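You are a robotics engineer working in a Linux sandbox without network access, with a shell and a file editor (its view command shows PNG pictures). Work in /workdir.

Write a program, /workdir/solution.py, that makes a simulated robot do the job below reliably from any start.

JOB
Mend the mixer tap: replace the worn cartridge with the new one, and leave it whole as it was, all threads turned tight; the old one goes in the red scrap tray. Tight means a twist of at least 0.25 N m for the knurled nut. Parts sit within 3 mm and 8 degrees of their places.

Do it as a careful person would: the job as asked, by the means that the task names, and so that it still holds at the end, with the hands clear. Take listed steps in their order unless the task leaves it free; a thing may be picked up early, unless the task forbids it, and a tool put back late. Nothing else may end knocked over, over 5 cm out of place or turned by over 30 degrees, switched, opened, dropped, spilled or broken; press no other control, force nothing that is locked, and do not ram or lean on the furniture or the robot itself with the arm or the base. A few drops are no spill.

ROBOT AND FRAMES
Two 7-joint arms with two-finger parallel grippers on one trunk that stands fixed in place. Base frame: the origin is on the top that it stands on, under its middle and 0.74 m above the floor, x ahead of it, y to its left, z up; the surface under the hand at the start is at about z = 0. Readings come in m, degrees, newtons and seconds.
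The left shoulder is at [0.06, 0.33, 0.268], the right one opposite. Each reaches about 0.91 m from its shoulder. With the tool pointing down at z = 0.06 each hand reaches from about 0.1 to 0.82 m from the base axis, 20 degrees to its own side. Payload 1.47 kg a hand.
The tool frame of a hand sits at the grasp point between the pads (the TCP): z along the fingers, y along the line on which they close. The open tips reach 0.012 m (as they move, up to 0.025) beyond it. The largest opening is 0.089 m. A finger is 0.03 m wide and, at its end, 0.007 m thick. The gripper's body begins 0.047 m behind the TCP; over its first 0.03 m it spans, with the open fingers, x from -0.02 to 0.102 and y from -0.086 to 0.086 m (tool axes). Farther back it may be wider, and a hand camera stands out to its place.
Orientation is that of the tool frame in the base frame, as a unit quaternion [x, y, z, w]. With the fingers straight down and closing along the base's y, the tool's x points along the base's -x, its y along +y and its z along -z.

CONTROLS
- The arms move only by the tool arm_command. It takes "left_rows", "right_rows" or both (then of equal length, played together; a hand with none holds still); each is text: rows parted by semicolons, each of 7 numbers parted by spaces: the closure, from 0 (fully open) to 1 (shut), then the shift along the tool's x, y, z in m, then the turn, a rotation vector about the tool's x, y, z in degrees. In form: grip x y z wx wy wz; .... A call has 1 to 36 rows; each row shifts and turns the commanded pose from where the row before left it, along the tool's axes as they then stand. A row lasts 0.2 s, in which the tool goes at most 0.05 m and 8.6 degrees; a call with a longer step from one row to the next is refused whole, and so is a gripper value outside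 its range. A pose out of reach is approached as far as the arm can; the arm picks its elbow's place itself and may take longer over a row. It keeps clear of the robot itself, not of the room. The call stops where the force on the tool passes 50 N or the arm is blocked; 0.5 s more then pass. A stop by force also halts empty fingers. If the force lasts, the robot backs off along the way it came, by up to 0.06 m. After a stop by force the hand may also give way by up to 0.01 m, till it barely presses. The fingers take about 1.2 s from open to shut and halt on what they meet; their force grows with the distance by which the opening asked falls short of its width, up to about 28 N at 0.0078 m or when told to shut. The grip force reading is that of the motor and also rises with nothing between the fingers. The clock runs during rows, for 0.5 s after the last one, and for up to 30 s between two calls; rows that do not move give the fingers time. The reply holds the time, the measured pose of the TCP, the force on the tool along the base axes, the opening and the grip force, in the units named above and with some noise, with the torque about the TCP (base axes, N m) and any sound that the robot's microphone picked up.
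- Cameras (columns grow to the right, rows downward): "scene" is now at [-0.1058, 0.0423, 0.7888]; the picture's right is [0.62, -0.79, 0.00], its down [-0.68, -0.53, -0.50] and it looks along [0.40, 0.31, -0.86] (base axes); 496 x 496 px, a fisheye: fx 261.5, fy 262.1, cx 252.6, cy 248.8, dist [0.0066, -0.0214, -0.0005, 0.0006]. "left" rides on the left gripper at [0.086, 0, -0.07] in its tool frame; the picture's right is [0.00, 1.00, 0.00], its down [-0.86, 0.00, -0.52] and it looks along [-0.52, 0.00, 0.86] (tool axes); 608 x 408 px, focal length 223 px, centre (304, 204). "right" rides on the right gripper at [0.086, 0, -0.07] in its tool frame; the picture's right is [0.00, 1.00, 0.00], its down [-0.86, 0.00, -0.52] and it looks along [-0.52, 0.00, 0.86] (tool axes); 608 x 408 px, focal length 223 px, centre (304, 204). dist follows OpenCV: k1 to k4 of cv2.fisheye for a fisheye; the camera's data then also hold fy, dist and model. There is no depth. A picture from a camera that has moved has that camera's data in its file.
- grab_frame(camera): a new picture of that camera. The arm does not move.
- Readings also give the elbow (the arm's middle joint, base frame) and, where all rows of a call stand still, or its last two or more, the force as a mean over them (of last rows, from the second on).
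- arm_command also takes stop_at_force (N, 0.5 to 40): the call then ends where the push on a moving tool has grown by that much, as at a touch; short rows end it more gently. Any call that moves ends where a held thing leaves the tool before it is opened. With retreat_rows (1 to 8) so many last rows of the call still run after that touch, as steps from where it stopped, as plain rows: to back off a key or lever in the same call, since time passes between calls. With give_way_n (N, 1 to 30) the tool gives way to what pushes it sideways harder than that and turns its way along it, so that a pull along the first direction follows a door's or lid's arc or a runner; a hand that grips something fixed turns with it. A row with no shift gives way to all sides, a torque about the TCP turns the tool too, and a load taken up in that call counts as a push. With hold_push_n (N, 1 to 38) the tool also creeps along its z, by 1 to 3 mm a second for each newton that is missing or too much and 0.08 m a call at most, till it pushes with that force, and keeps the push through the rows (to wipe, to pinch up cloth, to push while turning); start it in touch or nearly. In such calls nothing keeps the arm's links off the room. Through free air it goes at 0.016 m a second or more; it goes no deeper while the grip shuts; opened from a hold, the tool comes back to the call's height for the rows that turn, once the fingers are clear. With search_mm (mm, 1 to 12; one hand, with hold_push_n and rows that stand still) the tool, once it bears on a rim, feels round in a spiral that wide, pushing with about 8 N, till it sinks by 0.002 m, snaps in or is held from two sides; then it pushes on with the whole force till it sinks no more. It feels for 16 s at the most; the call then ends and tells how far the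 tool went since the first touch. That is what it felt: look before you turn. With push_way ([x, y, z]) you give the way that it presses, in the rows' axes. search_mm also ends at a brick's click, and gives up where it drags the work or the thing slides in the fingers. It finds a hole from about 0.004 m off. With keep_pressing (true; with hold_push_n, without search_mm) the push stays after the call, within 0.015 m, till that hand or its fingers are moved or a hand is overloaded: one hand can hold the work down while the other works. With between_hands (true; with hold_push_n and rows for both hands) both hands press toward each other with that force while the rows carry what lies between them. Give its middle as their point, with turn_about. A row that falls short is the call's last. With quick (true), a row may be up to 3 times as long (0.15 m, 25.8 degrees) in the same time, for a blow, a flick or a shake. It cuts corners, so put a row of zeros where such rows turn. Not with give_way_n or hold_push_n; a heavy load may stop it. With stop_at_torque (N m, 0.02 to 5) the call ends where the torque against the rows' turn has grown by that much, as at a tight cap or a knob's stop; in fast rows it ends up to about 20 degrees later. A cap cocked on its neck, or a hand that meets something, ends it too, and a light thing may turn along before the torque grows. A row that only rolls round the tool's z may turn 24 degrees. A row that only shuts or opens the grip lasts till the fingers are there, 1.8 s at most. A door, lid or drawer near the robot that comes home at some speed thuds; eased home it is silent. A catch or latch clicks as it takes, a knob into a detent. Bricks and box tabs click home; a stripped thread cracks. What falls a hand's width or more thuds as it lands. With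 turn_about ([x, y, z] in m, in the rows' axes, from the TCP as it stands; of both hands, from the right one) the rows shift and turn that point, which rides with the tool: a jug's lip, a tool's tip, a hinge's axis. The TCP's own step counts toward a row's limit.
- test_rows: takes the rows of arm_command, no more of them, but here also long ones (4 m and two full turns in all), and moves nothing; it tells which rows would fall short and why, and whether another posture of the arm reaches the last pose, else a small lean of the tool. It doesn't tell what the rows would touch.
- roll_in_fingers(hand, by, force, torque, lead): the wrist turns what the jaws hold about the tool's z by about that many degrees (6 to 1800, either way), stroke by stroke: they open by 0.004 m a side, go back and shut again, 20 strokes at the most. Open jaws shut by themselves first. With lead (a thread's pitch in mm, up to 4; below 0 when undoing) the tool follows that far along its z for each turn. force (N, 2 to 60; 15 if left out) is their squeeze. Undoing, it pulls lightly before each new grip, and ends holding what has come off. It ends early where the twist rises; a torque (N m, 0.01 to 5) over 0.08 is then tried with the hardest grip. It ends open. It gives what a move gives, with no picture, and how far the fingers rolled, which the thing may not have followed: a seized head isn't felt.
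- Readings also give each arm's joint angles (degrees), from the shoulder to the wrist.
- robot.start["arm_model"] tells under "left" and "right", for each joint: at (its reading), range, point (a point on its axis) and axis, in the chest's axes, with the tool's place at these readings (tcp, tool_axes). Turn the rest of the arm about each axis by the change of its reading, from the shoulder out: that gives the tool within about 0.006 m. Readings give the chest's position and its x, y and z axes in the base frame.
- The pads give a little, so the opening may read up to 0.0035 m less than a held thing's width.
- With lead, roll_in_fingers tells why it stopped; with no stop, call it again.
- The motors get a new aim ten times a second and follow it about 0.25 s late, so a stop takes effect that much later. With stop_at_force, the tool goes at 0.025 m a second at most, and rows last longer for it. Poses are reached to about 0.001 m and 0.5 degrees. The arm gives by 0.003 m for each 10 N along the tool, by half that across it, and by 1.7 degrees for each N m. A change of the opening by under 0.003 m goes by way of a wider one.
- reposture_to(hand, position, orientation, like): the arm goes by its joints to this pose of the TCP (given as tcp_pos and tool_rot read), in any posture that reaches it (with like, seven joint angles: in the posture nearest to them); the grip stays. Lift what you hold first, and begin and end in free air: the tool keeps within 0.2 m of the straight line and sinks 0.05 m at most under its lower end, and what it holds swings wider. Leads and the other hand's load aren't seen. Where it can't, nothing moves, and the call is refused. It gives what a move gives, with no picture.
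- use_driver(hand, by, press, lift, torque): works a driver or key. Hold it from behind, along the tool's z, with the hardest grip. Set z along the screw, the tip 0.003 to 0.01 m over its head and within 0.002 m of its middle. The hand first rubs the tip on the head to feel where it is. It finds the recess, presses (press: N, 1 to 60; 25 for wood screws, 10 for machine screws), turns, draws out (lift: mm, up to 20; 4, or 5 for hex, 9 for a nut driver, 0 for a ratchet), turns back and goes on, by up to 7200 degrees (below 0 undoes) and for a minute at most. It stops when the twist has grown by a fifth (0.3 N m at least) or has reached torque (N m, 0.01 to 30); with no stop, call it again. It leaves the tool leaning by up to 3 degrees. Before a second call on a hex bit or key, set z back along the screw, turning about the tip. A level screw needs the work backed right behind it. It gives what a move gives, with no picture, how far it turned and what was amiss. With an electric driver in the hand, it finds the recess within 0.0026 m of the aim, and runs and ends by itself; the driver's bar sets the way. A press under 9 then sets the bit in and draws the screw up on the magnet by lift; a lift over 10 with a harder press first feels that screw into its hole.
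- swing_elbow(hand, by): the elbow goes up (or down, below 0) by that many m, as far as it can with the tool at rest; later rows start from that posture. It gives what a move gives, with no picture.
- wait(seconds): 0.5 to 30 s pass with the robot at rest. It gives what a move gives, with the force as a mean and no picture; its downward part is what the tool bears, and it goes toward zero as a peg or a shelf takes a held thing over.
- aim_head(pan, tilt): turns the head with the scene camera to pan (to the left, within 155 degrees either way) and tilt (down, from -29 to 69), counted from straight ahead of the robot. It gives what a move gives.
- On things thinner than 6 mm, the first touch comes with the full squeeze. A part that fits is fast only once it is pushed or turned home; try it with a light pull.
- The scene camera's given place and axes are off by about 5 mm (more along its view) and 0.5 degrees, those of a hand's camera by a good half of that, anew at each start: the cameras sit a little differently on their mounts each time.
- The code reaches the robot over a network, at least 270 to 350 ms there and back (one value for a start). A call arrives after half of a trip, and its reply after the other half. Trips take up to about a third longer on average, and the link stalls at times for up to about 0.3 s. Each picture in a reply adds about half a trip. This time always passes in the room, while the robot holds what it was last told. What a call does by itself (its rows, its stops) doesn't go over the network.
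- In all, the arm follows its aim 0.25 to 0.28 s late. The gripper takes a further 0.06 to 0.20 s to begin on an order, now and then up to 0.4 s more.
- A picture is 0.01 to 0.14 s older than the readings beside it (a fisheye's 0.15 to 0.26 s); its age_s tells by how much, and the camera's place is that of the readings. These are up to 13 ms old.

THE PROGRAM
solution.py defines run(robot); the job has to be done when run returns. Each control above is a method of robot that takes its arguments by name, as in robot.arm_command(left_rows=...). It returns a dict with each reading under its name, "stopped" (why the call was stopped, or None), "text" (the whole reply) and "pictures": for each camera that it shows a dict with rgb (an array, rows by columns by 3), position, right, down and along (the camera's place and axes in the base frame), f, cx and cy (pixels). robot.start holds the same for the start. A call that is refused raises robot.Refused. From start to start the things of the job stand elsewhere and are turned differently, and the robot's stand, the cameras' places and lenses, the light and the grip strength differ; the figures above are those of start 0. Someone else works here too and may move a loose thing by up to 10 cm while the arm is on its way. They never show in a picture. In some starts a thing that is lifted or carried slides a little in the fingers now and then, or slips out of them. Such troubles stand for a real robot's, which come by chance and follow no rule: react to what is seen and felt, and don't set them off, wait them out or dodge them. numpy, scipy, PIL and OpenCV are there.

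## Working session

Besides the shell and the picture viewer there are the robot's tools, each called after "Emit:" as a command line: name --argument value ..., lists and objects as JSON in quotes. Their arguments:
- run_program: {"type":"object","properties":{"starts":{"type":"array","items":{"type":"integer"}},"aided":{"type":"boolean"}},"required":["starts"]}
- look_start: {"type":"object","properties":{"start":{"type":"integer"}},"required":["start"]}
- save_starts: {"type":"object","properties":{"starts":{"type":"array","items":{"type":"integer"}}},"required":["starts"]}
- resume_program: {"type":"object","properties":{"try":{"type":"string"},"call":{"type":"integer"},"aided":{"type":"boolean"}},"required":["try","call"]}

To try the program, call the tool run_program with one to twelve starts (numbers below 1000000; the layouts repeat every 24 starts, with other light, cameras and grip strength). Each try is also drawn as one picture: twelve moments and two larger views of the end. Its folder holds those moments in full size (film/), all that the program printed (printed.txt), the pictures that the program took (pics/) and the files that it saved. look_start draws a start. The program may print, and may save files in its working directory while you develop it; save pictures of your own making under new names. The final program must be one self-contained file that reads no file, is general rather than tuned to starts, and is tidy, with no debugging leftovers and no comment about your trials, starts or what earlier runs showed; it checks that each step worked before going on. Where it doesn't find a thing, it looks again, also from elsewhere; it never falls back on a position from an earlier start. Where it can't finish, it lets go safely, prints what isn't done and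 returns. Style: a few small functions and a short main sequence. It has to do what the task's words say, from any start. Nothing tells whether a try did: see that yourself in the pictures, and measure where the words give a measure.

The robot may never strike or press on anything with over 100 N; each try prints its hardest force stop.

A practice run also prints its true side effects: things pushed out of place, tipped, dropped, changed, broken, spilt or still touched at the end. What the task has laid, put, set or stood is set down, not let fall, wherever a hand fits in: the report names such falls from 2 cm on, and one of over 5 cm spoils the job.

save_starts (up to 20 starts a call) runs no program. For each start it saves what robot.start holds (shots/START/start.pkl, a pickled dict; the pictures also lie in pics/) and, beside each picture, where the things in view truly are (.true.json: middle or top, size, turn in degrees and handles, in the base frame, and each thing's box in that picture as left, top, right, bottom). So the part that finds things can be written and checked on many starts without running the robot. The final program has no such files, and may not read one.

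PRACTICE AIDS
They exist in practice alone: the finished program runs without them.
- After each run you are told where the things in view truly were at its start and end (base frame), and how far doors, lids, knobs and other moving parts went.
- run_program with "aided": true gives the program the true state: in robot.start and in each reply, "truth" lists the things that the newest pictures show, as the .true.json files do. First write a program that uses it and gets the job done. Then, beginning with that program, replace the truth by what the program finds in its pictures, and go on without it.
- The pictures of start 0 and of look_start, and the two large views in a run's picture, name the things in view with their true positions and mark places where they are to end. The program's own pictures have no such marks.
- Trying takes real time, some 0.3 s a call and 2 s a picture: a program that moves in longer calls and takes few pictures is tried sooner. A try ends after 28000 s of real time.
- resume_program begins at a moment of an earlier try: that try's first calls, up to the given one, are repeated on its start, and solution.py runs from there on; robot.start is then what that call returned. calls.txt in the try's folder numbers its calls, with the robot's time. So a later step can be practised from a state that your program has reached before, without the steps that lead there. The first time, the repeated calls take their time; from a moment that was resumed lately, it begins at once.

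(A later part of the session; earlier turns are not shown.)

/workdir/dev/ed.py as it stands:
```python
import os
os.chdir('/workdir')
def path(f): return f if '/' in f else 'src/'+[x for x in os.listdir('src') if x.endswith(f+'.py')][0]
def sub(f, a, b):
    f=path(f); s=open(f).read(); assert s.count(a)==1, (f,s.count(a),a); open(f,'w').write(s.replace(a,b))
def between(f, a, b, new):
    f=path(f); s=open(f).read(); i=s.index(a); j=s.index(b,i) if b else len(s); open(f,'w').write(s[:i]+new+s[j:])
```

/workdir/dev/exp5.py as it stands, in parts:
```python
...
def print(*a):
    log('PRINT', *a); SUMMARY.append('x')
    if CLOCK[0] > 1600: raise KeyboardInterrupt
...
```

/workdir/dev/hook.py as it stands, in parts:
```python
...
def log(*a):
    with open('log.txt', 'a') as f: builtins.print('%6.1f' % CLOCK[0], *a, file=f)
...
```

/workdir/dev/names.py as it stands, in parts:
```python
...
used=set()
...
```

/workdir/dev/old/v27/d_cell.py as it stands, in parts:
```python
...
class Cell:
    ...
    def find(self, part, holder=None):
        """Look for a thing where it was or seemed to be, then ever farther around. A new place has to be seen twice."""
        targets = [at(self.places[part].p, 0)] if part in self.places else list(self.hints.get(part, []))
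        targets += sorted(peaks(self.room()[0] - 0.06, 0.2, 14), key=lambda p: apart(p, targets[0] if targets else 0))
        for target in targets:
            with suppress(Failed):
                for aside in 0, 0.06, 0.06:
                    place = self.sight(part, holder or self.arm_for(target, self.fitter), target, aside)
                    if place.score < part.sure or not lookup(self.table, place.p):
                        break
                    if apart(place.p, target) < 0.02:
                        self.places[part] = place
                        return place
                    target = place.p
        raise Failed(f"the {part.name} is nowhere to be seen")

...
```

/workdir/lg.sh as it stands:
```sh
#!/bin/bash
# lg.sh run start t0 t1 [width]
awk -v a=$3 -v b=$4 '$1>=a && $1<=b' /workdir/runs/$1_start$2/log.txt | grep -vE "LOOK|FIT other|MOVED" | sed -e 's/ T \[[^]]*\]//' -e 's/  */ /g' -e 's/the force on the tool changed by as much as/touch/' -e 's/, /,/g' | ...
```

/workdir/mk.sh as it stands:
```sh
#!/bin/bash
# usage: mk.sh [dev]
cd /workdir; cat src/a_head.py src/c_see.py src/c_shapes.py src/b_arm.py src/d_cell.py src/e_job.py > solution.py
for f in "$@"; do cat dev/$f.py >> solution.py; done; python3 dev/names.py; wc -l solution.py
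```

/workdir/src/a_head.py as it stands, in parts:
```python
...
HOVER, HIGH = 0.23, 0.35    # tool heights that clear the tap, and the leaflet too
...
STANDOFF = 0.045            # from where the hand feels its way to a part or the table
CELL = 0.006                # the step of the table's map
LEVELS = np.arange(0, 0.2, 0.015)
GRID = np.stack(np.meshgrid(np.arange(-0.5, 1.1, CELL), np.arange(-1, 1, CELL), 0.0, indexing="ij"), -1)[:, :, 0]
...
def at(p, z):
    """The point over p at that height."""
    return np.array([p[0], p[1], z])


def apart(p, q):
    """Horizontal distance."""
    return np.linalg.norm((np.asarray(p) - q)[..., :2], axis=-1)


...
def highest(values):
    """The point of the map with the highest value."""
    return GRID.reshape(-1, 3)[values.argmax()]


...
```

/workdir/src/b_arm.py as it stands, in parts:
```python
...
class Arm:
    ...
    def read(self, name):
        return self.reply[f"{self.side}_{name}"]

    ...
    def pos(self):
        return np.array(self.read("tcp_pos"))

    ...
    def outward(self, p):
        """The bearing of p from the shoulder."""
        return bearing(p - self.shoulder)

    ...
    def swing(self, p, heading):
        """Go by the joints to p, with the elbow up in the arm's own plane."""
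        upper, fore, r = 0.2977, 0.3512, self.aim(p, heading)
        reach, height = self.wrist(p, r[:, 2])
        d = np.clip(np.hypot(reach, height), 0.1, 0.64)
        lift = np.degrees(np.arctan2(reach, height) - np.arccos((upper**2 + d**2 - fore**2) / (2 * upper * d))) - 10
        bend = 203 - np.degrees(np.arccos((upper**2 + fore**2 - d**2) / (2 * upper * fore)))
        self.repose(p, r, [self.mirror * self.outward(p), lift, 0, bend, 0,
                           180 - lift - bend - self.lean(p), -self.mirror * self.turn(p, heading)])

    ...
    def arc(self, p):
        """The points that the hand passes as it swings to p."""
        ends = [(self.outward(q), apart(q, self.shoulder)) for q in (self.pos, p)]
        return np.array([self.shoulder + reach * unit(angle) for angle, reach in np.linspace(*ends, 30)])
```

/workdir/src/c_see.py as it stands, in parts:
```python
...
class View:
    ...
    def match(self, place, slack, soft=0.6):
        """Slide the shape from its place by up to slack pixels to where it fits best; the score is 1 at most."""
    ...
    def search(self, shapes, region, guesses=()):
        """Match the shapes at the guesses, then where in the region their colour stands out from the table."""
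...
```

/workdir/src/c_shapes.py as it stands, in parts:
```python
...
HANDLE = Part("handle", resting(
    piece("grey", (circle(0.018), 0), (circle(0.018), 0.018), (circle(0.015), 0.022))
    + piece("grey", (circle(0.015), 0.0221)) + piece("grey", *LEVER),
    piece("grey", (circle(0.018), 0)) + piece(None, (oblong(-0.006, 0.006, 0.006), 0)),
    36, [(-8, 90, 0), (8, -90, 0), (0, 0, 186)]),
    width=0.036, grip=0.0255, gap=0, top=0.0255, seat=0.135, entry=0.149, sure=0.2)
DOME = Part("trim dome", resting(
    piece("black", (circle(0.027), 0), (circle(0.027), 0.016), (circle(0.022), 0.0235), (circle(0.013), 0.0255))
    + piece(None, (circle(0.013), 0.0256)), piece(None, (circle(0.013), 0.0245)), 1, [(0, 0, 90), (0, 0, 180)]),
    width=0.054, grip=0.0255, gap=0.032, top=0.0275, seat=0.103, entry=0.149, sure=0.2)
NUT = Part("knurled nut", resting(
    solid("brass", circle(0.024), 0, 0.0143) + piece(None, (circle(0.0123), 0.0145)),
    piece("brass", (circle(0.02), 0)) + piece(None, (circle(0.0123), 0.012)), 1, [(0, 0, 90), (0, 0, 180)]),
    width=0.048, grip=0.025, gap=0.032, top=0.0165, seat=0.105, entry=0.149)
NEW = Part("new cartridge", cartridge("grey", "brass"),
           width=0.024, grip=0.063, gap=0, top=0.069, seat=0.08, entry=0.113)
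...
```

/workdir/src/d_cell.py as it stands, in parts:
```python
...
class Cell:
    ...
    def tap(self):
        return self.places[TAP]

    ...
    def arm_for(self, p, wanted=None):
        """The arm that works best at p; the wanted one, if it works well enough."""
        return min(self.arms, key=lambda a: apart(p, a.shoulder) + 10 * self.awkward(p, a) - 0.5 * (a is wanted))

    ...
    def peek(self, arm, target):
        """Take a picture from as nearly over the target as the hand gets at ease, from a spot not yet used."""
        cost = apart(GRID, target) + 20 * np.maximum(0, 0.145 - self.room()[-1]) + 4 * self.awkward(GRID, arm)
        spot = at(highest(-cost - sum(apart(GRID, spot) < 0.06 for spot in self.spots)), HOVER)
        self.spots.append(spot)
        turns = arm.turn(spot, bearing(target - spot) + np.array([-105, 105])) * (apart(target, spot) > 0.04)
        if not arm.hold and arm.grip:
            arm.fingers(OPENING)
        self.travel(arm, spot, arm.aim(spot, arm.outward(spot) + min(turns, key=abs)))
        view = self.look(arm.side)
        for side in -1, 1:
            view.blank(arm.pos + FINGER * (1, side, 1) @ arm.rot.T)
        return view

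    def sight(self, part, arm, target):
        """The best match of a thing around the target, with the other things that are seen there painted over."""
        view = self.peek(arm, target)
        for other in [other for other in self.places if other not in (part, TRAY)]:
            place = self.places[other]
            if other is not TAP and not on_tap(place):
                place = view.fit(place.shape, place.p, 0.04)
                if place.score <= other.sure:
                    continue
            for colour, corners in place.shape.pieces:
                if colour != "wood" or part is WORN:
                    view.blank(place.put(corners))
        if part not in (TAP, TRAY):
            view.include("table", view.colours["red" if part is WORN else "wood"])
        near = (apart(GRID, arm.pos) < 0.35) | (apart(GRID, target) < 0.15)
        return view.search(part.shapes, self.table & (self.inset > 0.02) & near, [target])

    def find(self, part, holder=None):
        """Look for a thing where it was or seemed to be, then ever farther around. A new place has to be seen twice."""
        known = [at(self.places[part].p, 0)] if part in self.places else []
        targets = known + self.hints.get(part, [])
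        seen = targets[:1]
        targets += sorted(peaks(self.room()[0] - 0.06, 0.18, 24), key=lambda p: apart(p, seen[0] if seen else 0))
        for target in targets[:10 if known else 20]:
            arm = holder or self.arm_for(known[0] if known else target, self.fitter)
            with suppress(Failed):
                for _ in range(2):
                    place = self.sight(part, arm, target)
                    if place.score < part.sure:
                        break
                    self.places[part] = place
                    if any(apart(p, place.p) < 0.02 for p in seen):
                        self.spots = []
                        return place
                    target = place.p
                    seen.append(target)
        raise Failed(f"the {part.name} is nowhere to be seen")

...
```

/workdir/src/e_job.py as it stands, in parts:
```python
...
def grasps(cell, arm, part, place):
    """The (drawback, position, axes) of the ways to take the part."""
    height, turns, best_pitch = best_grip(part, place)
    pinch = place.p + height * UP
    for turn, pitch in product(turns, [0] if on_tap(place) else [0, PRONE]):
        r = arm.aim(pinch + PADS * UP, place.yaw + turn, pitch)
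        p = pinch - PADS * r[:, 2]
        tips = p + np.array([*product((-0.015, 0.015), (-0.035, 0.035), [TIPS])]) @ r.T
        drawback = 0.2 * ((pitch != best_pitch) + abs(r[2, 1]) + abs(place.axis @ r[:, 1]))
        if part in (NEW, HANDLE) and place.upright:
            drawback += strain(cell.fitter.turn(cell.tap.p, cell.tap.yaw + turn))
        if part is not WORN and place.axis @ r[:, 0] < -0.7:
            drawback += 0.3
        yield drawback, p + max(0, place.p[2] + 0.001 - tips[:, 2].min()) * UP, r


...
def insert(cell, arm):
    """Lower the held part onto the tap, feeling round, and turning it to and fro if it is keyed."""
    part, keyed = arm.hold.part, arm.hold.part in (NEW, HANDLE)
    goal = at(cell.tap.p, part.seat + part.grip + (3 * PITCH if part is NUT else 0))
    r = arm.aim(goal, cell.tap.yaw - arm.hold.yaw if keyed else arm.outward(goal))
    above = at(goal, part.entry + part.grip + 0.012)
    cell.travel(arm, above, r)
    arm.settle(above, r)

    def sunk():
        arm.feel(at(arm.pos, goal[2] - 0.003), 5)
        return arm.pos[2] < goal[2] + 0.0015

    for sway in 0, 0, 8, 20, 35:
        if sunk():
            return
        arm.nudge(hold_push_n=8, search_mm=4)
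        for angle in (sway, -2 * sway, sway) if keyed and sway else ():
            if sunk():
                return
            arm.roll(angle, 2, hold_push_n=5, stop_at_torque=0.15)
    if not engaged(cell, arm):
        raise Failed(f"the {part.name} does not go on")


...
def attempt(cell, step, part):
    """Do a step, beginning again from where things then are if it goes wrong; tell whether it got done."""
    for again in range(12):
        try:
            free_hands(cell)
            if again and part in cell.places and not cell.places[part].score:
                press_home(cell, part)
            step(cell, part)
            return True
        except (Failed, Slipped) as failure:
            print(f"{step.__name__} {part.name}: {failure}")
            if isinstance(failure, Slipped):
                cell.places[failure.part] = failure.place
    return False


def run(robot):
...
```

```bash
cd /workdir; ./lg.sh 040 14 670 690 190 | grep -v REFUSED | tail -5; cat > /tmp/e.py <<'EOF'
exec(open('/workdir/dev/ed.py').read())
sub('cell', '''        spot = at(highest(-cost - sum(apart(GRID, spot) < 0.06 for spot in self.spots)), HOVER)
''', '''        used = np.any([apart(GRID, spot) < 0.06 for spot in self.spots], 0)
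        spot = at(highest(-cost - 0.15 * used), HOVER)
''')
sub('cell', 'from a spot not yet used."""', 'from a new spot if one is near."""')
sub('cell', '''        for target in targets[:10 if known else 20]:
            arm = holder or self.arm_for(known[0] if known else target, self.fitter)
''', '''        for target in targets:
            arm = holder or self.arm_for(target, self.fitter)
''')
sub('job', '''                cell.places[failure.part] = failure.place
    return False''', '''                cell.places[failure.part] = failure.place
        if len(cell.spots) > LOOKS:
            break
    return False''')
sub('head', '''CELL = 0.006 ''', '''LOOKS = 50                  # pictures after which the search for a thing is given up
CELL = 0.006 ''')
EOF
python3 /tmp/e.py; awk 'length>120' src/*.py; grep -n "known\[0\]" dev/old/v*/d_cell.py | head -3; ./mk.sh hook
```

```text
 677.0 SEARCH knurled nut score 0.02 shape 1 at [-0.3671 -0.0159 0. ] err [-386.1 36.1] yaw -103.1 tilt 180
 679.8 reposture_to r [-0.254,-0.4727,0.2299] h 216.1 lean 0.1 F [-0.7,0.6,0.4] w 0.0888 J [-155 -24 0 140 0 64 -11] 
 679.8 SEARCH knurled nut score 0.01 shape 1 at [-0.29 -0.3712 0. ] err [-309. -319.2] yaw 20.6 tilt 180
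 679.8 PRINT fetch knurled nut: the knurled nut is nowhere to be seen
 686.0 reposture_to r [-0.006,-0.3656,0.3697] h -60.7 lean 22.3 F [0.3,-0.5,-0.7] w 0.0888 J [-42 -82 -25 131 -5 135 10] the right forearm leant on something,up to 52 N stopped (right hand):
dev/old/v30/d_cell.py:161:            arm = holder or self.arm_for(known[0] if known else target, self.fitter)
dev/old/v31/d_cell.py:192:            arm = holder or self.arm_for(known[0] if known else target, self.fitter)
dev/old/v32/d_cell.py:192:            arm = holder or self.arm_for(known[0] if known else target, self.fitter)
unused: ['b_unused']
1247 solution.py
```

```bash
cd /workdir; cat > /tmp/e.py <<'EOF'
exec(open('/workdir/dev/ed.py').read())
sub('arm', '''        """Go by the joints to p, with the elbow up in the arm's own plane."""
''', '''        """Go by the joints to p, with the elbow up in the arm's own plane; split a wide swing in two."""
        halfway = at(self.arc(p)[15], max(p[2], self.pos[2]))
        if apart(halfway, (p + self.pos) / 2) > 0.18:
            self.swing(halfway, self.outward(halfway))
''')
EOF
python3 /tmp/e.py; ./mk.sh hook; mkdir -p dev/old/v37 && cp src/* dev/old/v37/
python3 - <<'EOF'
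import re,glob,numpy as np
for f in sorted(glob.glob('/workdir/runs/03[57]_start*/log.txt')):
    last={}; out=[]
    for l in open(f):
        m=re.match(r'\s*([\d.]+)\s+(\w+) ([lr]) \[([^\]]*)\]',l)
        if not m: continue
        p=np.array(eval(m[4])); s=np.array([0.06,0.33 if m[3]=='l' else -0.33])
        if m[2]=='reposture_to' and m[3] in last:
            a,b=last[m[3]][:2]-s,p[:2]-s
            ang=(np.arctan2(a[1],a[0])+np.arctan2(b[1],b[0]))/2; R=(np.hypot(*a)+np.hypot(*b))/2
            d=np.linalg.norm(R*np.array([np.cos(ang),np.sin(ang)])-(a+b)/2)
            if d>0.15: out.append((m[1],round(d,2)))
        last[m[3]]=p
    print(f.split('/')[-2],out)
EOF
```

```text
unused: ['b_unused']
1250 solution.py
035_start102 []
035_start104 [('385.0', np.float64(0.18))]
035_start106 [('310.5', np.float64(0.18)), ('328.4', np.float64(0.18)), ('360.9', np.float64(0.22))]
035_start107 [('279.2', np.float64(0.17)), ('303.0', np.float64(0.18)), ('344.4', np.float64(0.3))]
035_start110 []
035_start112 []
035_start113 [('341.0', np.float64(0.16)), ('359.8', np.float64(0.16))]
035_start116 [('599.7', np.float64(0.22))]
035_start124 []
035_start125 [('315.4', np.float64(0.2)), ('394.5', np.float64(0.2))]
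035_start129 []
035_start141 [('303.0', np.float64(0.27)), ('312.8', np.float64(0.16)), ('333.4', np.float64(0.17)), ('365.4', np.float64(0.22))]
037_start102 []
037_start104 [('344.9', np.float64(0.18))]
037_start120 []
037_start132 [('270.2', np.float64(0.34)), ('279.3', np.float64(0.17)), ('296.2', np.float64(0.17)), ('321.2', np.float64(0.19))]
037_start133 []
037_start14 []
037_start141 [('261.1', np.float64(0.31)), ('270.8', np.float64(0.16)), ('289.7', np.float64(0.17)), ('317.4', np.float64(0.22))]
037_start17 [('281.1', np.float64(0.16)), ('303.5', np.float64(0.16))]
037_start58 [('308.9', np.float64(0.18)), ('351.3', np.float64(0.19)), ('357.2', np.float64(0.16)), ('407.9', np.float64(0.22)), ('439.8', np.float64(0.22))]
037_start62 []
037_start7 []
037_start87 []
```

```bash
cd /workdir; ./lg.sh 037 141 250 320 150 | grep -vE "FIT|fingers|feel"
```

```text
 251.4 move r [0.2552,0.1265,0.23] h 66.6 lean 0.4 F [-0.2,0.1,-0.6] w 0.0635 J [ 63 5 3 110 0 64 0] 
 253.2 SEARCH knurled nut score 0.46 shape 0 at [0.2558 0.1282 0. ] err [-0.2 0.2] yaw 73.0
 253.2 STEP remove knurled nut True
 256.7 move r [0.2559,0.1263,0.3494] h 66.6 lean 0.1 F [-0.3,0.7,0.8] w 0.0885 J [62 3 4 92 0 83 0] 
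 261.1 reposture_to r [0.0815,-0.574,0.3499] h 179.8 lean 0.2 F [-0.7,-0.4,-0.9] w 0.0885 J [-84 -45 0 133 0 91 95] 
 263.6 move r [0.0829,-0.5747,0.23] h 179.9 lean 0.2 F [-0.4,-0.2,1.1] w 0.0885 J [-84 -47 0 154 0 72 95] 
 263.6 SEARCH scrap tray score 0.42 shape 0 at [ 0.1048 -0.6799 0. ] err [-0.2 0.1] yaw -179.8
 263.6 PICK worn cartridge right
 270.8 reposture_to r [0.2353,-0.1194,0.2306] h 75.3 lean 0.2 F [0.3,-0.3,0.8] w 0.0595 J [ 50 -40 0 151 0 69 -24] 
 273.9 move r [0.2351,-0.1203,0.1877] h 75.0 lean 0.4 F [-0.5,-0.3,0.5] w 0.0595 J [ 50 -38 0 157 0 61 -24] 
 280.1 move r [0.2359,-0.1199,0.143] h 75.1 lean 0.2 F [0.2,0.2,-0.3] w 0.0595 J [ 50 -33 0 162 0 51 -25] 
 284.2 move r [0.2353,-0.1212,0.1842] h 75.1 lean 0.2 F [0.6,0.4,0.2] w 0.0241 J [ 50 -38 0 157 0 60 -25] 
 286.1 move r [0.2353,-0.1213,0.231] h 75.1 lean 0.2 F [-0.1,-0.5,-1.7] w 0.0241 J [ 49 -40 0 151 0 69 -25] 
 289.7 reposture_to r [0.1054,-0.6278,0.2298] h 13.8 lean 0.3 F [0.1,0.0,-0.6] w 0.0241 J [-80 -33 0 146 0 67 -94] 
 289.7 SEARCH scrap tray score 0.37 shape 0 at [ 0.1053 -0.6798 0. ] err [0.3 0.2] yaw 179.3
 289.7 HELD worn cartridge in tool [ 0.5 0.7 62.8] centre [ 0.5 0.5 28.8] yaw err -0.2 tilt 0 tilt (0,0)
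 293.5 reposture_to r [0.1057,-0.6798,0.1601] h 37.4 lean 0.2 F [-0.3,0.1,-0.1] w 0.0235 J [ -80 -17 -2 146 0 50 -119] 
 296.8 move r [0.1053,-0.6798,0.1104] h 37.4 lean 0.2 F [-0.1,-0.9,-0.2] w 0.0235 J [ -79 -11 -3 150 -1 40 -119] 
 304.9 move r [0.1048,-0.6808,0.2308] h 37.4 lean 0.3 F [0.5,0.3,0.8] w 0.0394 J [ -78 -22 -3 138 -1 64 -119] 
 308.4 reposture_to r [0.1055,-0.6277,0.2295] h 13.9 lean 0.2 F [0.4,0.3,0.3] w 0.0885 J [-81 -33 0 147 0 66 -95] 
 308.4 SEARCH scrap tray score 0.36 shape 0 at [ 0.1051 -0.6794 0. ] err [0.1 0.6] yaw 179.3
 308.4 SEARCH worn cartridge score 0.29 shape 0 at [ 0.1038 -0.6803 0. ] err [-1.2 -1.3] yaw -4.9
 308.4 STEP scrap worn cartridge True
 313.5 move r [0.1044,-0.6283,0.3501] h 14.1 lean 0.3 F [-0.1,0.6,-0.1] w 0.0885 J [-79 -34 -1 127 0 86 -94] 
 317.4 reposture_to r [0.2017,-0.0402,0.3502] h 63.6 lean 0.1 F [0.0,-0.4,-0.9] w 0.0885 J [ 61 -29 1 124 0 85 0] 
 319.8 move r [0.2033,-0.0411,0.2307] h 63.4 lean 0.0 F [0.4,0.1,0.3] w 0.0885 J [ 60 -29 2 143 1 65 -1] 
 319.8 SEARCH new cartridge score 0.29 shape 0 at [ 0.1538 -0.0297 0. ] err [-0.2 0.3] yaw -3.2
 319.8 PICK new cartridge right
```

```bash
cd /workdir; cat > /tmp/e.py <<'EOF'
exec(open('/workdir/dev/ed.py').read())
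sub('arm', '''        halfway = at(self.arc(p)[15], max(p[2], self.pos[2]))
        if apart(halfway, (p + self.pos) / 2) > 0.18:
            self.swing(halfway, self.outward(halfway))
''', '''        if abs(self.outward(p) - self.outward(self.pos)) > 160:
            halfway = at(self.arc(p)[15], max(p[2], self.pos[2]))
            self.swing(halfway, self.outward(halfway))
''')
EOF
python3 /tmp/e.py; ./mk.sh hook; cp src/* dev/old/v37/
```

```text
unused: ['b_unused']
1250 solution.py
```

Emit:
run_program --starts '[216,217,218,219,220,221,222,223,224,225,226,227]'

```text
start 216: the program ran to its end; ended at 751 s after 344 calls; force stops 0; side effects: none; picture: runs/041_start216/film.png
truly, at the start (base frame, m): new cartridge middle [0.764, 0.199, 0.035], turned -131.0 degrees; tap handle middle [0.548, 0.065, 0.15], turned 180.0 degrees; trim dome middle [0.58, 0.065, 0.117], turned 180.0 degrees; scrap top [0.02, 0.195, 0.004], turned 176.0 degrees; leaflet middle [0.548, -0.216, 0.133], turned 162.0 degrees
truly, at the end (base frame, m): tap handle middle [0.548, 0.064, 0.15], turned -179.0 degrees; trim dome middle [0.58, 0.065, 0.117], turned -151.0 degrees; worn cartridge middle [0.024, 0.206, 0.039], turned -170.0 degrees; scrap top [0.02, 0.195, 0.004], turned 176.0 degrees
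['750:The tap is mended.'] cpu 43 t 750

start 217: the program ran to its end; ended at 725 s after 335 calls; force stops 0; side effects: none; picture: runs/041_start217/film.png
truly, at the start (base frame, m): new cartridge middle [0.654, 0.209, 0.035], turned -145.0 degrees; tap handle middle [0.548, 0.065, 0.15], turned 180.0 degrees; trim dome middle [0.58, 0.065, 0.117], turned 180.0 degrees; scrap top [0.02, 0.195, 0.004], turned 176.0 degrees; leaflet middle [0.606, -0.14, 0.133], turned -160.0 degrees
truly, at the end (base frame, m): tap handle middle [0.548, 0.065, 0.15], turned 179.0 degrees; trim dome middle [0.58, 0.065, 0.117], turned -179.0 degrees; worn cartridge middle [0.023, 0.203, 0.039], turned 154.0 degrees; scrap top [0.02, 0.195, 0.004], turned 176.0 degrees
['91:remove handle: the handle slipped from the fingers', '572:fit trim dome: the trim dome is not where it was', '724:The tap is mended.'] cpu 36 t 724

start 218: the program ran to its end; ended at 750 s after 344 calls; force stops 0; side effects: none; picture: runs/041_start218/film.png
truly, at the start (base frame, m): new cartridge middle [0.534, 0.164, 0.035], turned -47.0 degrees; tap handle middle [0.548, 0.065, 0.15], turned -180.0 degrees; trim dome middle [0.58, 0.065, 0.117], turned 180.0 degrees; scrap top [0.02, 0.195, 0.004], turned 176.0 degrees; leaflet middle [0.581, -0.182, 0.133], turned 162.0 degrees
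truly, at the end (base frame, m): tap handle middle [0.548, 0.065, 0.15], turned -179.0 degrees; trim dome middle [0.58, 0.065, 0.117], turned -130.0 degrees; worn cartridge middle [0.024, 0.204, 0.039], turned -154.0 degrees; scrap top [0.02, 0.195, 0.004], turned 176.0 degrees
['437:fit knurled nut: the knurled nut slipped from the fingers', '749:The tap is mended.'] cpu 33 t 749

start 219: the program ran to its end; ended at 731 s after 328 calls; force stops 0; side effects: none; picture: runs/041_start219/film.png
truly, at the start (base frame, m): new cartridge middle [0.615, 0.196, 0.035], turned 40.0 degrees; tap handle middle [0.548, 0.065, 0.15], turned -180.0 degrees; trim dome middle [0.58, 0.065, 0.117], turned 180.0 degrees; scrap top [0.02, 0.195, 0.004], turned 176.0 degrees
truly, at the end (base frame, m): tap handle middle [0.548, 0.064, 0.15], turned -179.0 degrees; trim dome middle [0.58, 0.065, 0.117], turned 166.0 degrees; worn cartridge middle [0.022, 0.203, 0.039], turned -154.0 degrees; scrap top [0.02, 0.195, 0.004], turned 176.0 degrees
['731:The tap is mended.'] cpu 39 t 731

start 220: the program ran to its end; ended at 1029 s after 480 calls; force stops 0; side effects: none; picture: runs/041_start220/film.png
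truly, at the start (base frame, m): new cartridge middle [0.307, -0.24, 0.035], turned -2.0 degrees; tap handle middle [0.165, -0.148, 0.15], turned 90.0 degrees; trim dome middle [0.165, -0.18, 0.117], turned 90.0 degrees; scrap top [0.295, 0.38, 0.004], turned 86.0 degrees
truly, at the end (base frame, m): tap handle middle [0.165, -0.148, 0.15], turned 89.0 degrees; knurled nut middle [0.165, -0.18, 0.113], turned 6.0 degrees; trim dome middle [0.165, -0.18, 0.117], turned 89.0 degrees; worn cartridge middle [0.296, 0.381, 0.039], turned 59.0 degrees; scrap top [0.295, 0.38, 0.004], turned 86.0 degrees
['95:remove handle: the handle slipped from the fingers', '264:remove knurled nut: the knurled nut slipped from the fingers', '852:fit handle: the handle slipped from the fingers', '1029:The tap is mended.'] cpu 69 t 1029

start 221: the program ran to its end; ended at 911 s after 422 calls; force stops 0; side effects: none; picture: runs/041_start221/film.png
truly, at the start (base frame, m): new cartridge middle [0.199, 0.001, 0.035], turned -94.0 degrees; tap handle middle [0.274, -0.224, 0.15], turned -45.0 degrees; trim dome middle [0.251, -0.202, 0.117], turned -45.0 degrees; scrap top [0.555, -0.69, 0.004], turned -49.0 degrees; leaflet middle [0.508, -0.122, 0.133], turned -47.0 degrees
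truly, at the end (base frame, m): tap handle middle [0.274, -0.224, 0.15], turned -46.0 degrees; trim dome middle [0.251, -0.202, 0.117], turned -20.0 degrees; worn cartridge middle [0.555, -0.691, 0.039], turned 69.0 degrees; scrap top [0.555, -0.69, 0.004], turned -49.0 degrees
['369 REFUSED', '763:fit handle: the handle slipped from the fingers', '911:The tap is mended.'] cpu 38 t 911

start 222: the program ran to its end; ended at 828 s after 374 calls; force stops 0; side effects: none; picture: runs/041_start222/film.png
truly, at the start (base frame, m): new cartridge middle [0.335, -0.205, 0.035], turned -132.0 degrees; tap handle middle [0.165, -0.148, 0.15], turned 90.0 degrees; trim dome middle [0.165, -0.18, 0.117], turned 90.0 degrees; scrap top [0.295, 0.38, 0.004], turned 86.0 degrees
truly, at the end (base frame, m): tap handle middle [0.165, -0.147, 0.15], turned 89.0 degrees; trim dome middle [0.165, -0.18, 0.117], turned 17.0 degrees; worn cartridge middle [0.299, 0.378, 0.039], turned -142.0 degrees; scrap top [0.295, 0.38, 0.004], turned 86.0 degrees
['338 REFUSED', '748:fit handle: the handle is not where it was', '828:The tap is mended.'] cpu 39 t 828

start 223: the program ran to its end; ended at 829 s after 372 calls; force stops 0; side effects: none; picture: runs/041_start223/film.png
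truly, at the start (base frame, m): new cartridge middle [0.703, 0.023, 0.035], turned -96.0 degrees; tap handle middle [0.548, 0.065, 0.15], turned 180.0 degrees; trim dome middle [0.58, 0.065, 0.117], turned 180.0 degrees; scrap top [0.02, 0.195, 0.004], turned 176.0 degrees; leaflet middle [0.564, -0.177, 0.133], turned 163.0 degrees
truly, at the end (base frame, m): tap handle middle [0.548, 0.065, 0.15], turned 179.0 degrees; trim dome middle [0.58, 0.065, 0.117], turned -133.0 degrees; worn cartridge middle [0.022, 0.203, 0.039], turned -149.0 degrees; scrap top [0.02, 0.195, 0.004], turned 176.0 degrees
['639:fit trim dome: the trim dome is not where it was', '828:The tap is mended.'] cpu 45 t 828

start 224: the program ran to its end; ended at 839 s after 375 calls; force stops 0; side effects: none; picture: runs/041_start224/film.png
truly, at the start (base frame, m): new cartridge middle [0.17, 0.006, 0.035], turned -15.0 degrees; tap handle middle [0.274, -0.224, 0.15], turned -45.0 degrees; trim dome middle [0.251, -0.202, 0.117], turned -45.0 degrees; scrap top [0.555, -0.69, 0.004], turned -49.0 degrees; leaflet middle [0.425, 0.023, 0.133], turned -40.0 degrees
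truly, at the end (base frame, m): tap handle middle [0.273, -0.225, 0.15], turned -47.0 degrees; trim dome middle [0.251, -0.202, 0.117], turned -156.0 degrees; worn cartridge middle [0.555, -0.69, 0.039], turned -81.0 degrees; scrap top [0.555, -0.69, 0.004], turned -49.0 degrees
['372:fit new cartridge: the new cartridge slipped from the fingers', '407:fit new cartridge: the new cartridge is not where it was', '838:The tap is mended.'] cpu 39 t 838

start 225: the program ran to its end; ended at 816 s after 371 calls; force stops 0; side effects: none; picture: runs/041_start225/film.png
truly, at the start (base frame, m): new cartridge middle [0.545, 0.217, 0.035], turned 96.0 degrees; tap handle middle [0.548, 0.065, 0.15], turned -180.0 degrees; trim dome middle [0.58, 0.065, 0.117], turned 180.0 degrees; scrap top [0.02, 0.195, 0.004], turned 176.0 degrees
truly, at the end (base frame, m): tap handle middle [0.548, 0.065, 0.15], turned -180.0 degrees; trim dome middle [0.58, 0.065, 0.117], turned -5.0 degrees; worn cartridge middle [0.024, 0.203, 0.039], turned -149.0 degrees; scrap top [0.02, 0.195, 0.004], turned 176.0 degrees
['296:scrap worn cartridge: the worn cartridge slipped from the fingers', '715:fit handle: the handle slipped from the fingers', '816:The tap is mended.'] cpu 39 t 816

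start 226: the program ran to its end; ended at 667 s after 309 calls; force stops 0; side effects: none; picture: runs/041_start226/film.png
truly, at the start (base frame, m): new cartridge middle [0.118, -0.082, 0.035], turned 143.0 degrees; tap handle middle [0.115, 0.102, 0.15], turned 90.0 degrees; trim dome middle [0.115, 0.07, 0.117], turned 90.0 degrees; scrap top [0.245, 0.63, 0.004], turned 86.0 degrees; red scrap tray middle [0.245, 0.63, 0.015], turned 86.0 degrees
truly, at the end (base frame, m): tap handle middle [0.114, 0.102, 0.15], turned 91.0 degrees; trim dome middle [0.115, 0.07, 0.117], turned -34.0 degrees
['667:The tap is mended.'] cpu 32 t 667

start 227: the program ran to its end; ended at 739 s after 331 calls; force stops 0; side effects: none; picture: runs/041_start227/film.png
truly, at the start (base frame, m): new cartridge middle [0.126, 0.066, 0.035], turned 99.0 degrees; tap handle middle [0.235, -0.152, 0.15], turned -90.0 degrees; trim dome middle [0.235, -0.12, 0.117], turned -90.0 degrees; scrap top [0.105, -0.68, 0.004], turned -94.0 degrees; leaflet middle [0.535, -0.245, 0.133], turned -78.0 degrees
truly, at the end (base frame, m): tap handle middle [0.234, -0.152, 0.15], turned -92.0 degrees; trim dome middle [0.235, -0.12, 0.117], turned -120.0 degrees; worn cartridge middle [0.105, -0.681, 0.039], turned -118.0 degrees; scrap top [0.105, -0.68, 0.004], turned -94.0 degrees
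['738:The tap is mended.'] cpu 28 t 738
```

```bash
cd /workdir; for f in runs/037_start*/log.txt runs/035_start1[01]*/log.txt; do echo -n "$(dirname $f | cut -d/ -f2): "; grep -E "HELD trim dome|TRUE \{'name': 'trim dome'|SEARCH trim dome" $f | sed -E "s/.*HELD.*yaw err ([-0-9.]+).*/H\1/; s/.*SEARCH.* yaw ([-0-9.]+).*/S\1/; s/.*'yaw': ([-0-9.]+).*/T\1/" | tr '\n' ' '; echo; done; grep -h -B3 -A2 REFUSED runs/041_start22[12]/log.txt | cut -c1-230
```

```text
037_start102: H-0.2 S-67.0 S-67.0 H-67.0 T77.0 
037_start104: H0.1 S35.0 
037_start120: H0.2 S140.0 S140.0 H140.0 T-170.0 
037_start132: H0.0 S-159.0 S-159.0 H-159.0 T-139.0 
037_start133: H0.0 S140.0 S140.0 H140.0 T-168.0 
037_start14: H-0.3 S-85.0 S-85.0 H-85.0 T102.0 
037_start141: H0.1 S125.0 S125.0 H125.0 T-120.0 
037_start17: H2.9 S-135.0 S-135.0 H-134.0 T86.0 
037_start58: H-0.1 S50.0 S50.0 H50.0 T169.0 S-169.0 S-169.0 H-169.1 S87.4 T-173.0 S173.0 S173.0 H173.0 S90.5 H89.1 S-166.0 H-166.0 T163.0 
037_start62: H0.0 S-70.0 S-70.0 H-70.0 T99.0 
037_start7: H-0.1 S156.0 S156.0 H156.0 T-176.0 
037_start87: H-0.2 S-82.0 S-82.0 S-83.0 S-83.0 H-82.0 T-173.0 
035_start102: H-0.2 S-67.0 S-67.0 H-67.0 T77.0 
035_start104: H0.1 S36.0 S36.0 H36.0 T0.0 
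035_start106: H-0.4 S31.0 S31.0 H32.0 T-65.0 
035_start107: H-0.0 S111.0 S111.0 H110.0 T-120.0 
035_start110: H-0.2 S-71.0 S-71.0 H-71.0 T101.0 
035_start112: H-0.1 S-21.0 S-21.0 H-21.0 T31.0 
035_start113: H-0.1 S-134.0 S-134.0 S-137.0 S-137.0 H-137.0 T77.0 
035_start116: H-0.0 S-62.0 S-62.0 H-63.0 T-79.0 
 364.0 SEARCH worn cartridge score 0.41 at [ 0.5544 -0.6905  0.    ] (no truth)
 364.0 STEP scrap worn cartridge True
 369.5    move r [0.5373, -0.6575, 0.3499] h -34.3 lean 0.2 F [0.3, -0.1, -0.2] T [0.01, -0.01, 0.02] w 0.0886 J [-32  22  -2  67   0  90   0] 
 369.5 REFUSED reposture_to it found no way there; nothing moved {'hand': 'right', 'like': [70.62599889388721, -9.509985105898867, 0.0, 107.41142479346956, 0.0, 82.0985603124293, 57.335761825910595], 'position': [0.202000000000000
 373.0    reposture_to r [0.2019, 0.0741, 0.3501] h 13.2 lean 0.1 F [0.1, -0.4, 0.2] T [0.01, 0.05, -0.02] w 0.0886 J [ 68  -9   2 107   0  82  57] 
 375.4    move r [0.2027, 0.0748, 0.2305] h 13.2 lean 0.0 F [-0.4, -0.5, 0.3] T [-0.03, 0.03, -0.02] w 0.0886 J [ 66  -7   3 124   0  62  56] 
--
 334.2    fingers r [0.1782, -0.3502, 1.1281] h -9.5 lean 175.1 F [0.07, 0.11, 0.11] T [-0.02, 0.0, 0.02] w 0.0585 J [ -9  -8   0  48   0 -35   0] 
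 336.3    move l [0.2978, 0.3321, 0.3491] h -14.4 lean 0.2 F [0.1, 0.1, -0.4] T [-0.03, -0.01, -0.01] w 0.0889 J [  0 -46   0 134   0  92 -14] 
 338.2    reposture_to l [0.3487, 0.0523, 0.3493] h -43.9 lean 0.1 F [-0.4, -1.1, 0.1] T [0.01, -0.03, 0.0] w 0.0889 J [ 42 -14   1 112   0  82   0] 
 338.2 REFUSED reposture_to it found no way there; nothing moved {'hand': 'left', 'like': [43.71833015582503, -9.0, 0.0, 49.0, 0.0, -35.0, 0.0], 'position': [0.1468295296874626, 0.24706635977969169, 1.1280000000000001], 'orientati
 341.9    reposture_to l [0.1456, 0.2481, 1.1285] h -43.8 lean 175.1 F [-0.9, 0.8, -0.2] T [0.05, 0.02, 0.03] w 0.0889 J [ 51  -8  -4  48   0 -35  -3] 
 345.3    reposture_to r [0.4539, -0.3981, 0.3497] h -9.8 lean 0.3 F [0.0, 0.9, 0.4] T [0.0, 0.0, -0.02] w 0.0585 J [ -9 -15   0 112   0  82   0] 
```

View /workdir/runs/041_start226/film.png

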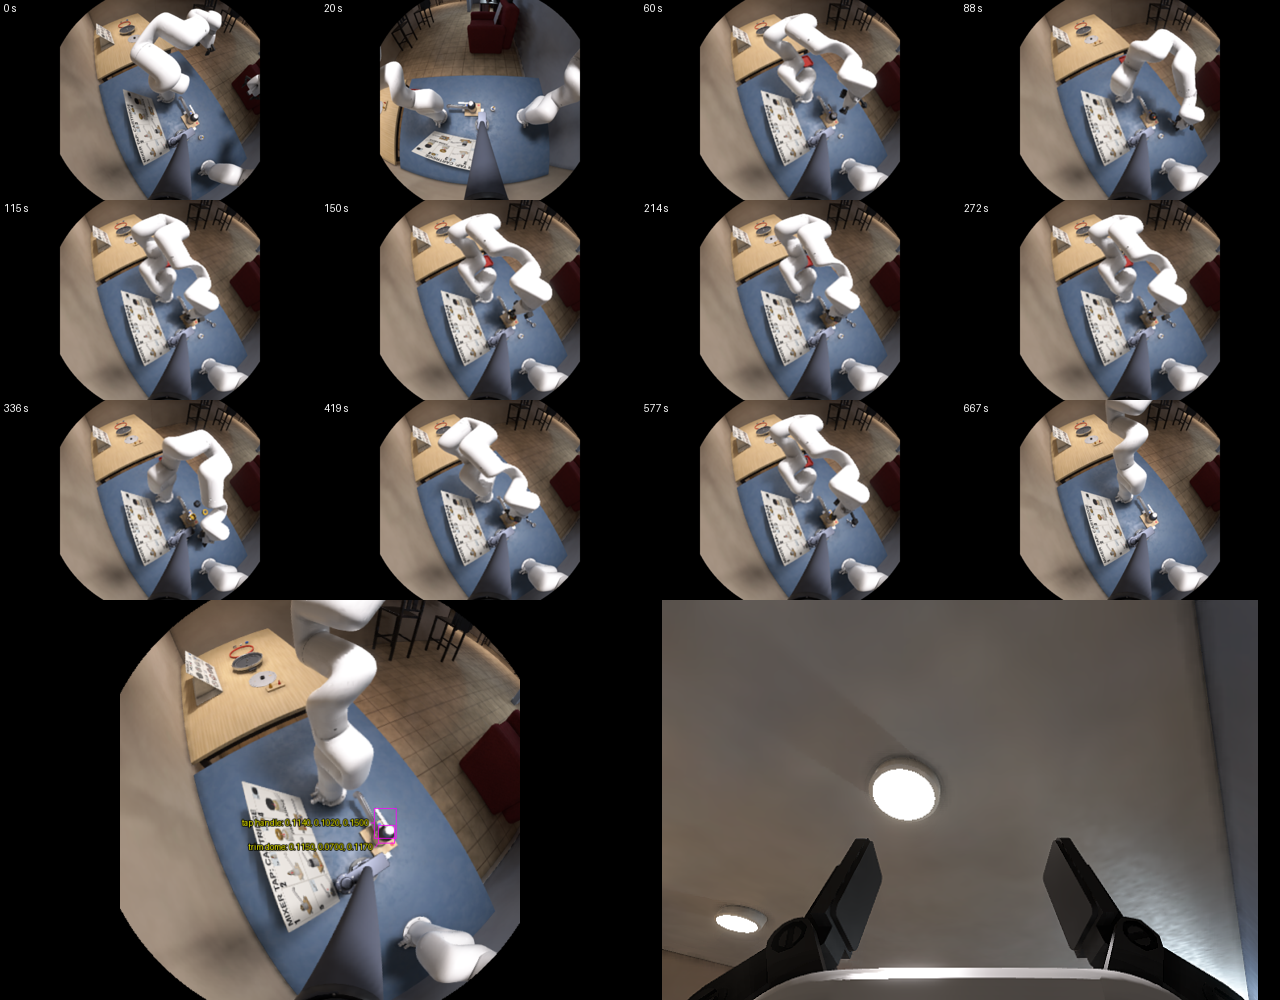

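```bash
cd /workdir; cat > /tmp/e.py <<'EOF'
exec(open('/workdir/dev/ed.py').read())
sub('cell', '''        return view.search(part.shapes, self.table & (self.inset > 0.02) & near, [target])
''', '''        place = view.search(part.shapes, self.table & (self.inset > 0.02) & near, [target])
        if place.score and place.shape.turns == 1:
            place.yaw = self.places[part].yaw   # the turn of a round part does not show: keep the one it was left with
        return place
''')
sub('job', "        if part in (NEW, HANDLE) and place.upright:\n", "        if part in (NEW, DOME, HANDLE) and place.upright:\n")
sub('job', '''    """Lower the held part onto the tap, feeling round, and turning it to and fro if it is keyed."""''', '''    """Lower the held part onto the tap as it was turned, feeling round, and turning it to and fro if it is keyed."""''')
sub('job', "cell.tap.yaw - arm.hold.yaw if keyed else arm.outward(goal))", "arm.outward(goal) if part is NUT else cell.tap.yaw - arm.hold.yaw)")
EOF
python3 /tmp/e.py; awk 'length>120' src/*.py; ./mk.sh hook; mkdir -p dev/old/v38; cp src/* dev/old/v38/; grep -E "SEARCH (worn|scrap)" runs/041_start226/log.txt
```

```text
unused: ['b_unused']
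1253 solution.py
  26.0 SEARCH scrap tray score 0.04 at [0.3618 0.634  0.    ] (no truth)
  26.0 SEARCH scrap tray score 0.00 at [0. 0. 0.] (no truth)
  26.0 SEARCH scrap tray score 0.00 at [0. 0. 0.] (no truth)
 258.2 SEARCH scrap tray score 0.30 at [0.2462 0.6283 0.    ] (no truth)
 262.1 SEARCH scrap tray score 0.40 at [0.2466 0.6296 0.    ] (no truth)
 290.9 SEARCH scrap tray score 0.37 at [0.2464 0.6295 0.    ] (no truth)
 310.8 SEARCH scrap tray score 0.36 at [0.2465 0.6297 0.    ] (no truth)
 310.8 SEARCH worn cartridge score 0.43 at [0.2457 0.6284 0.    ] (no truth)
```

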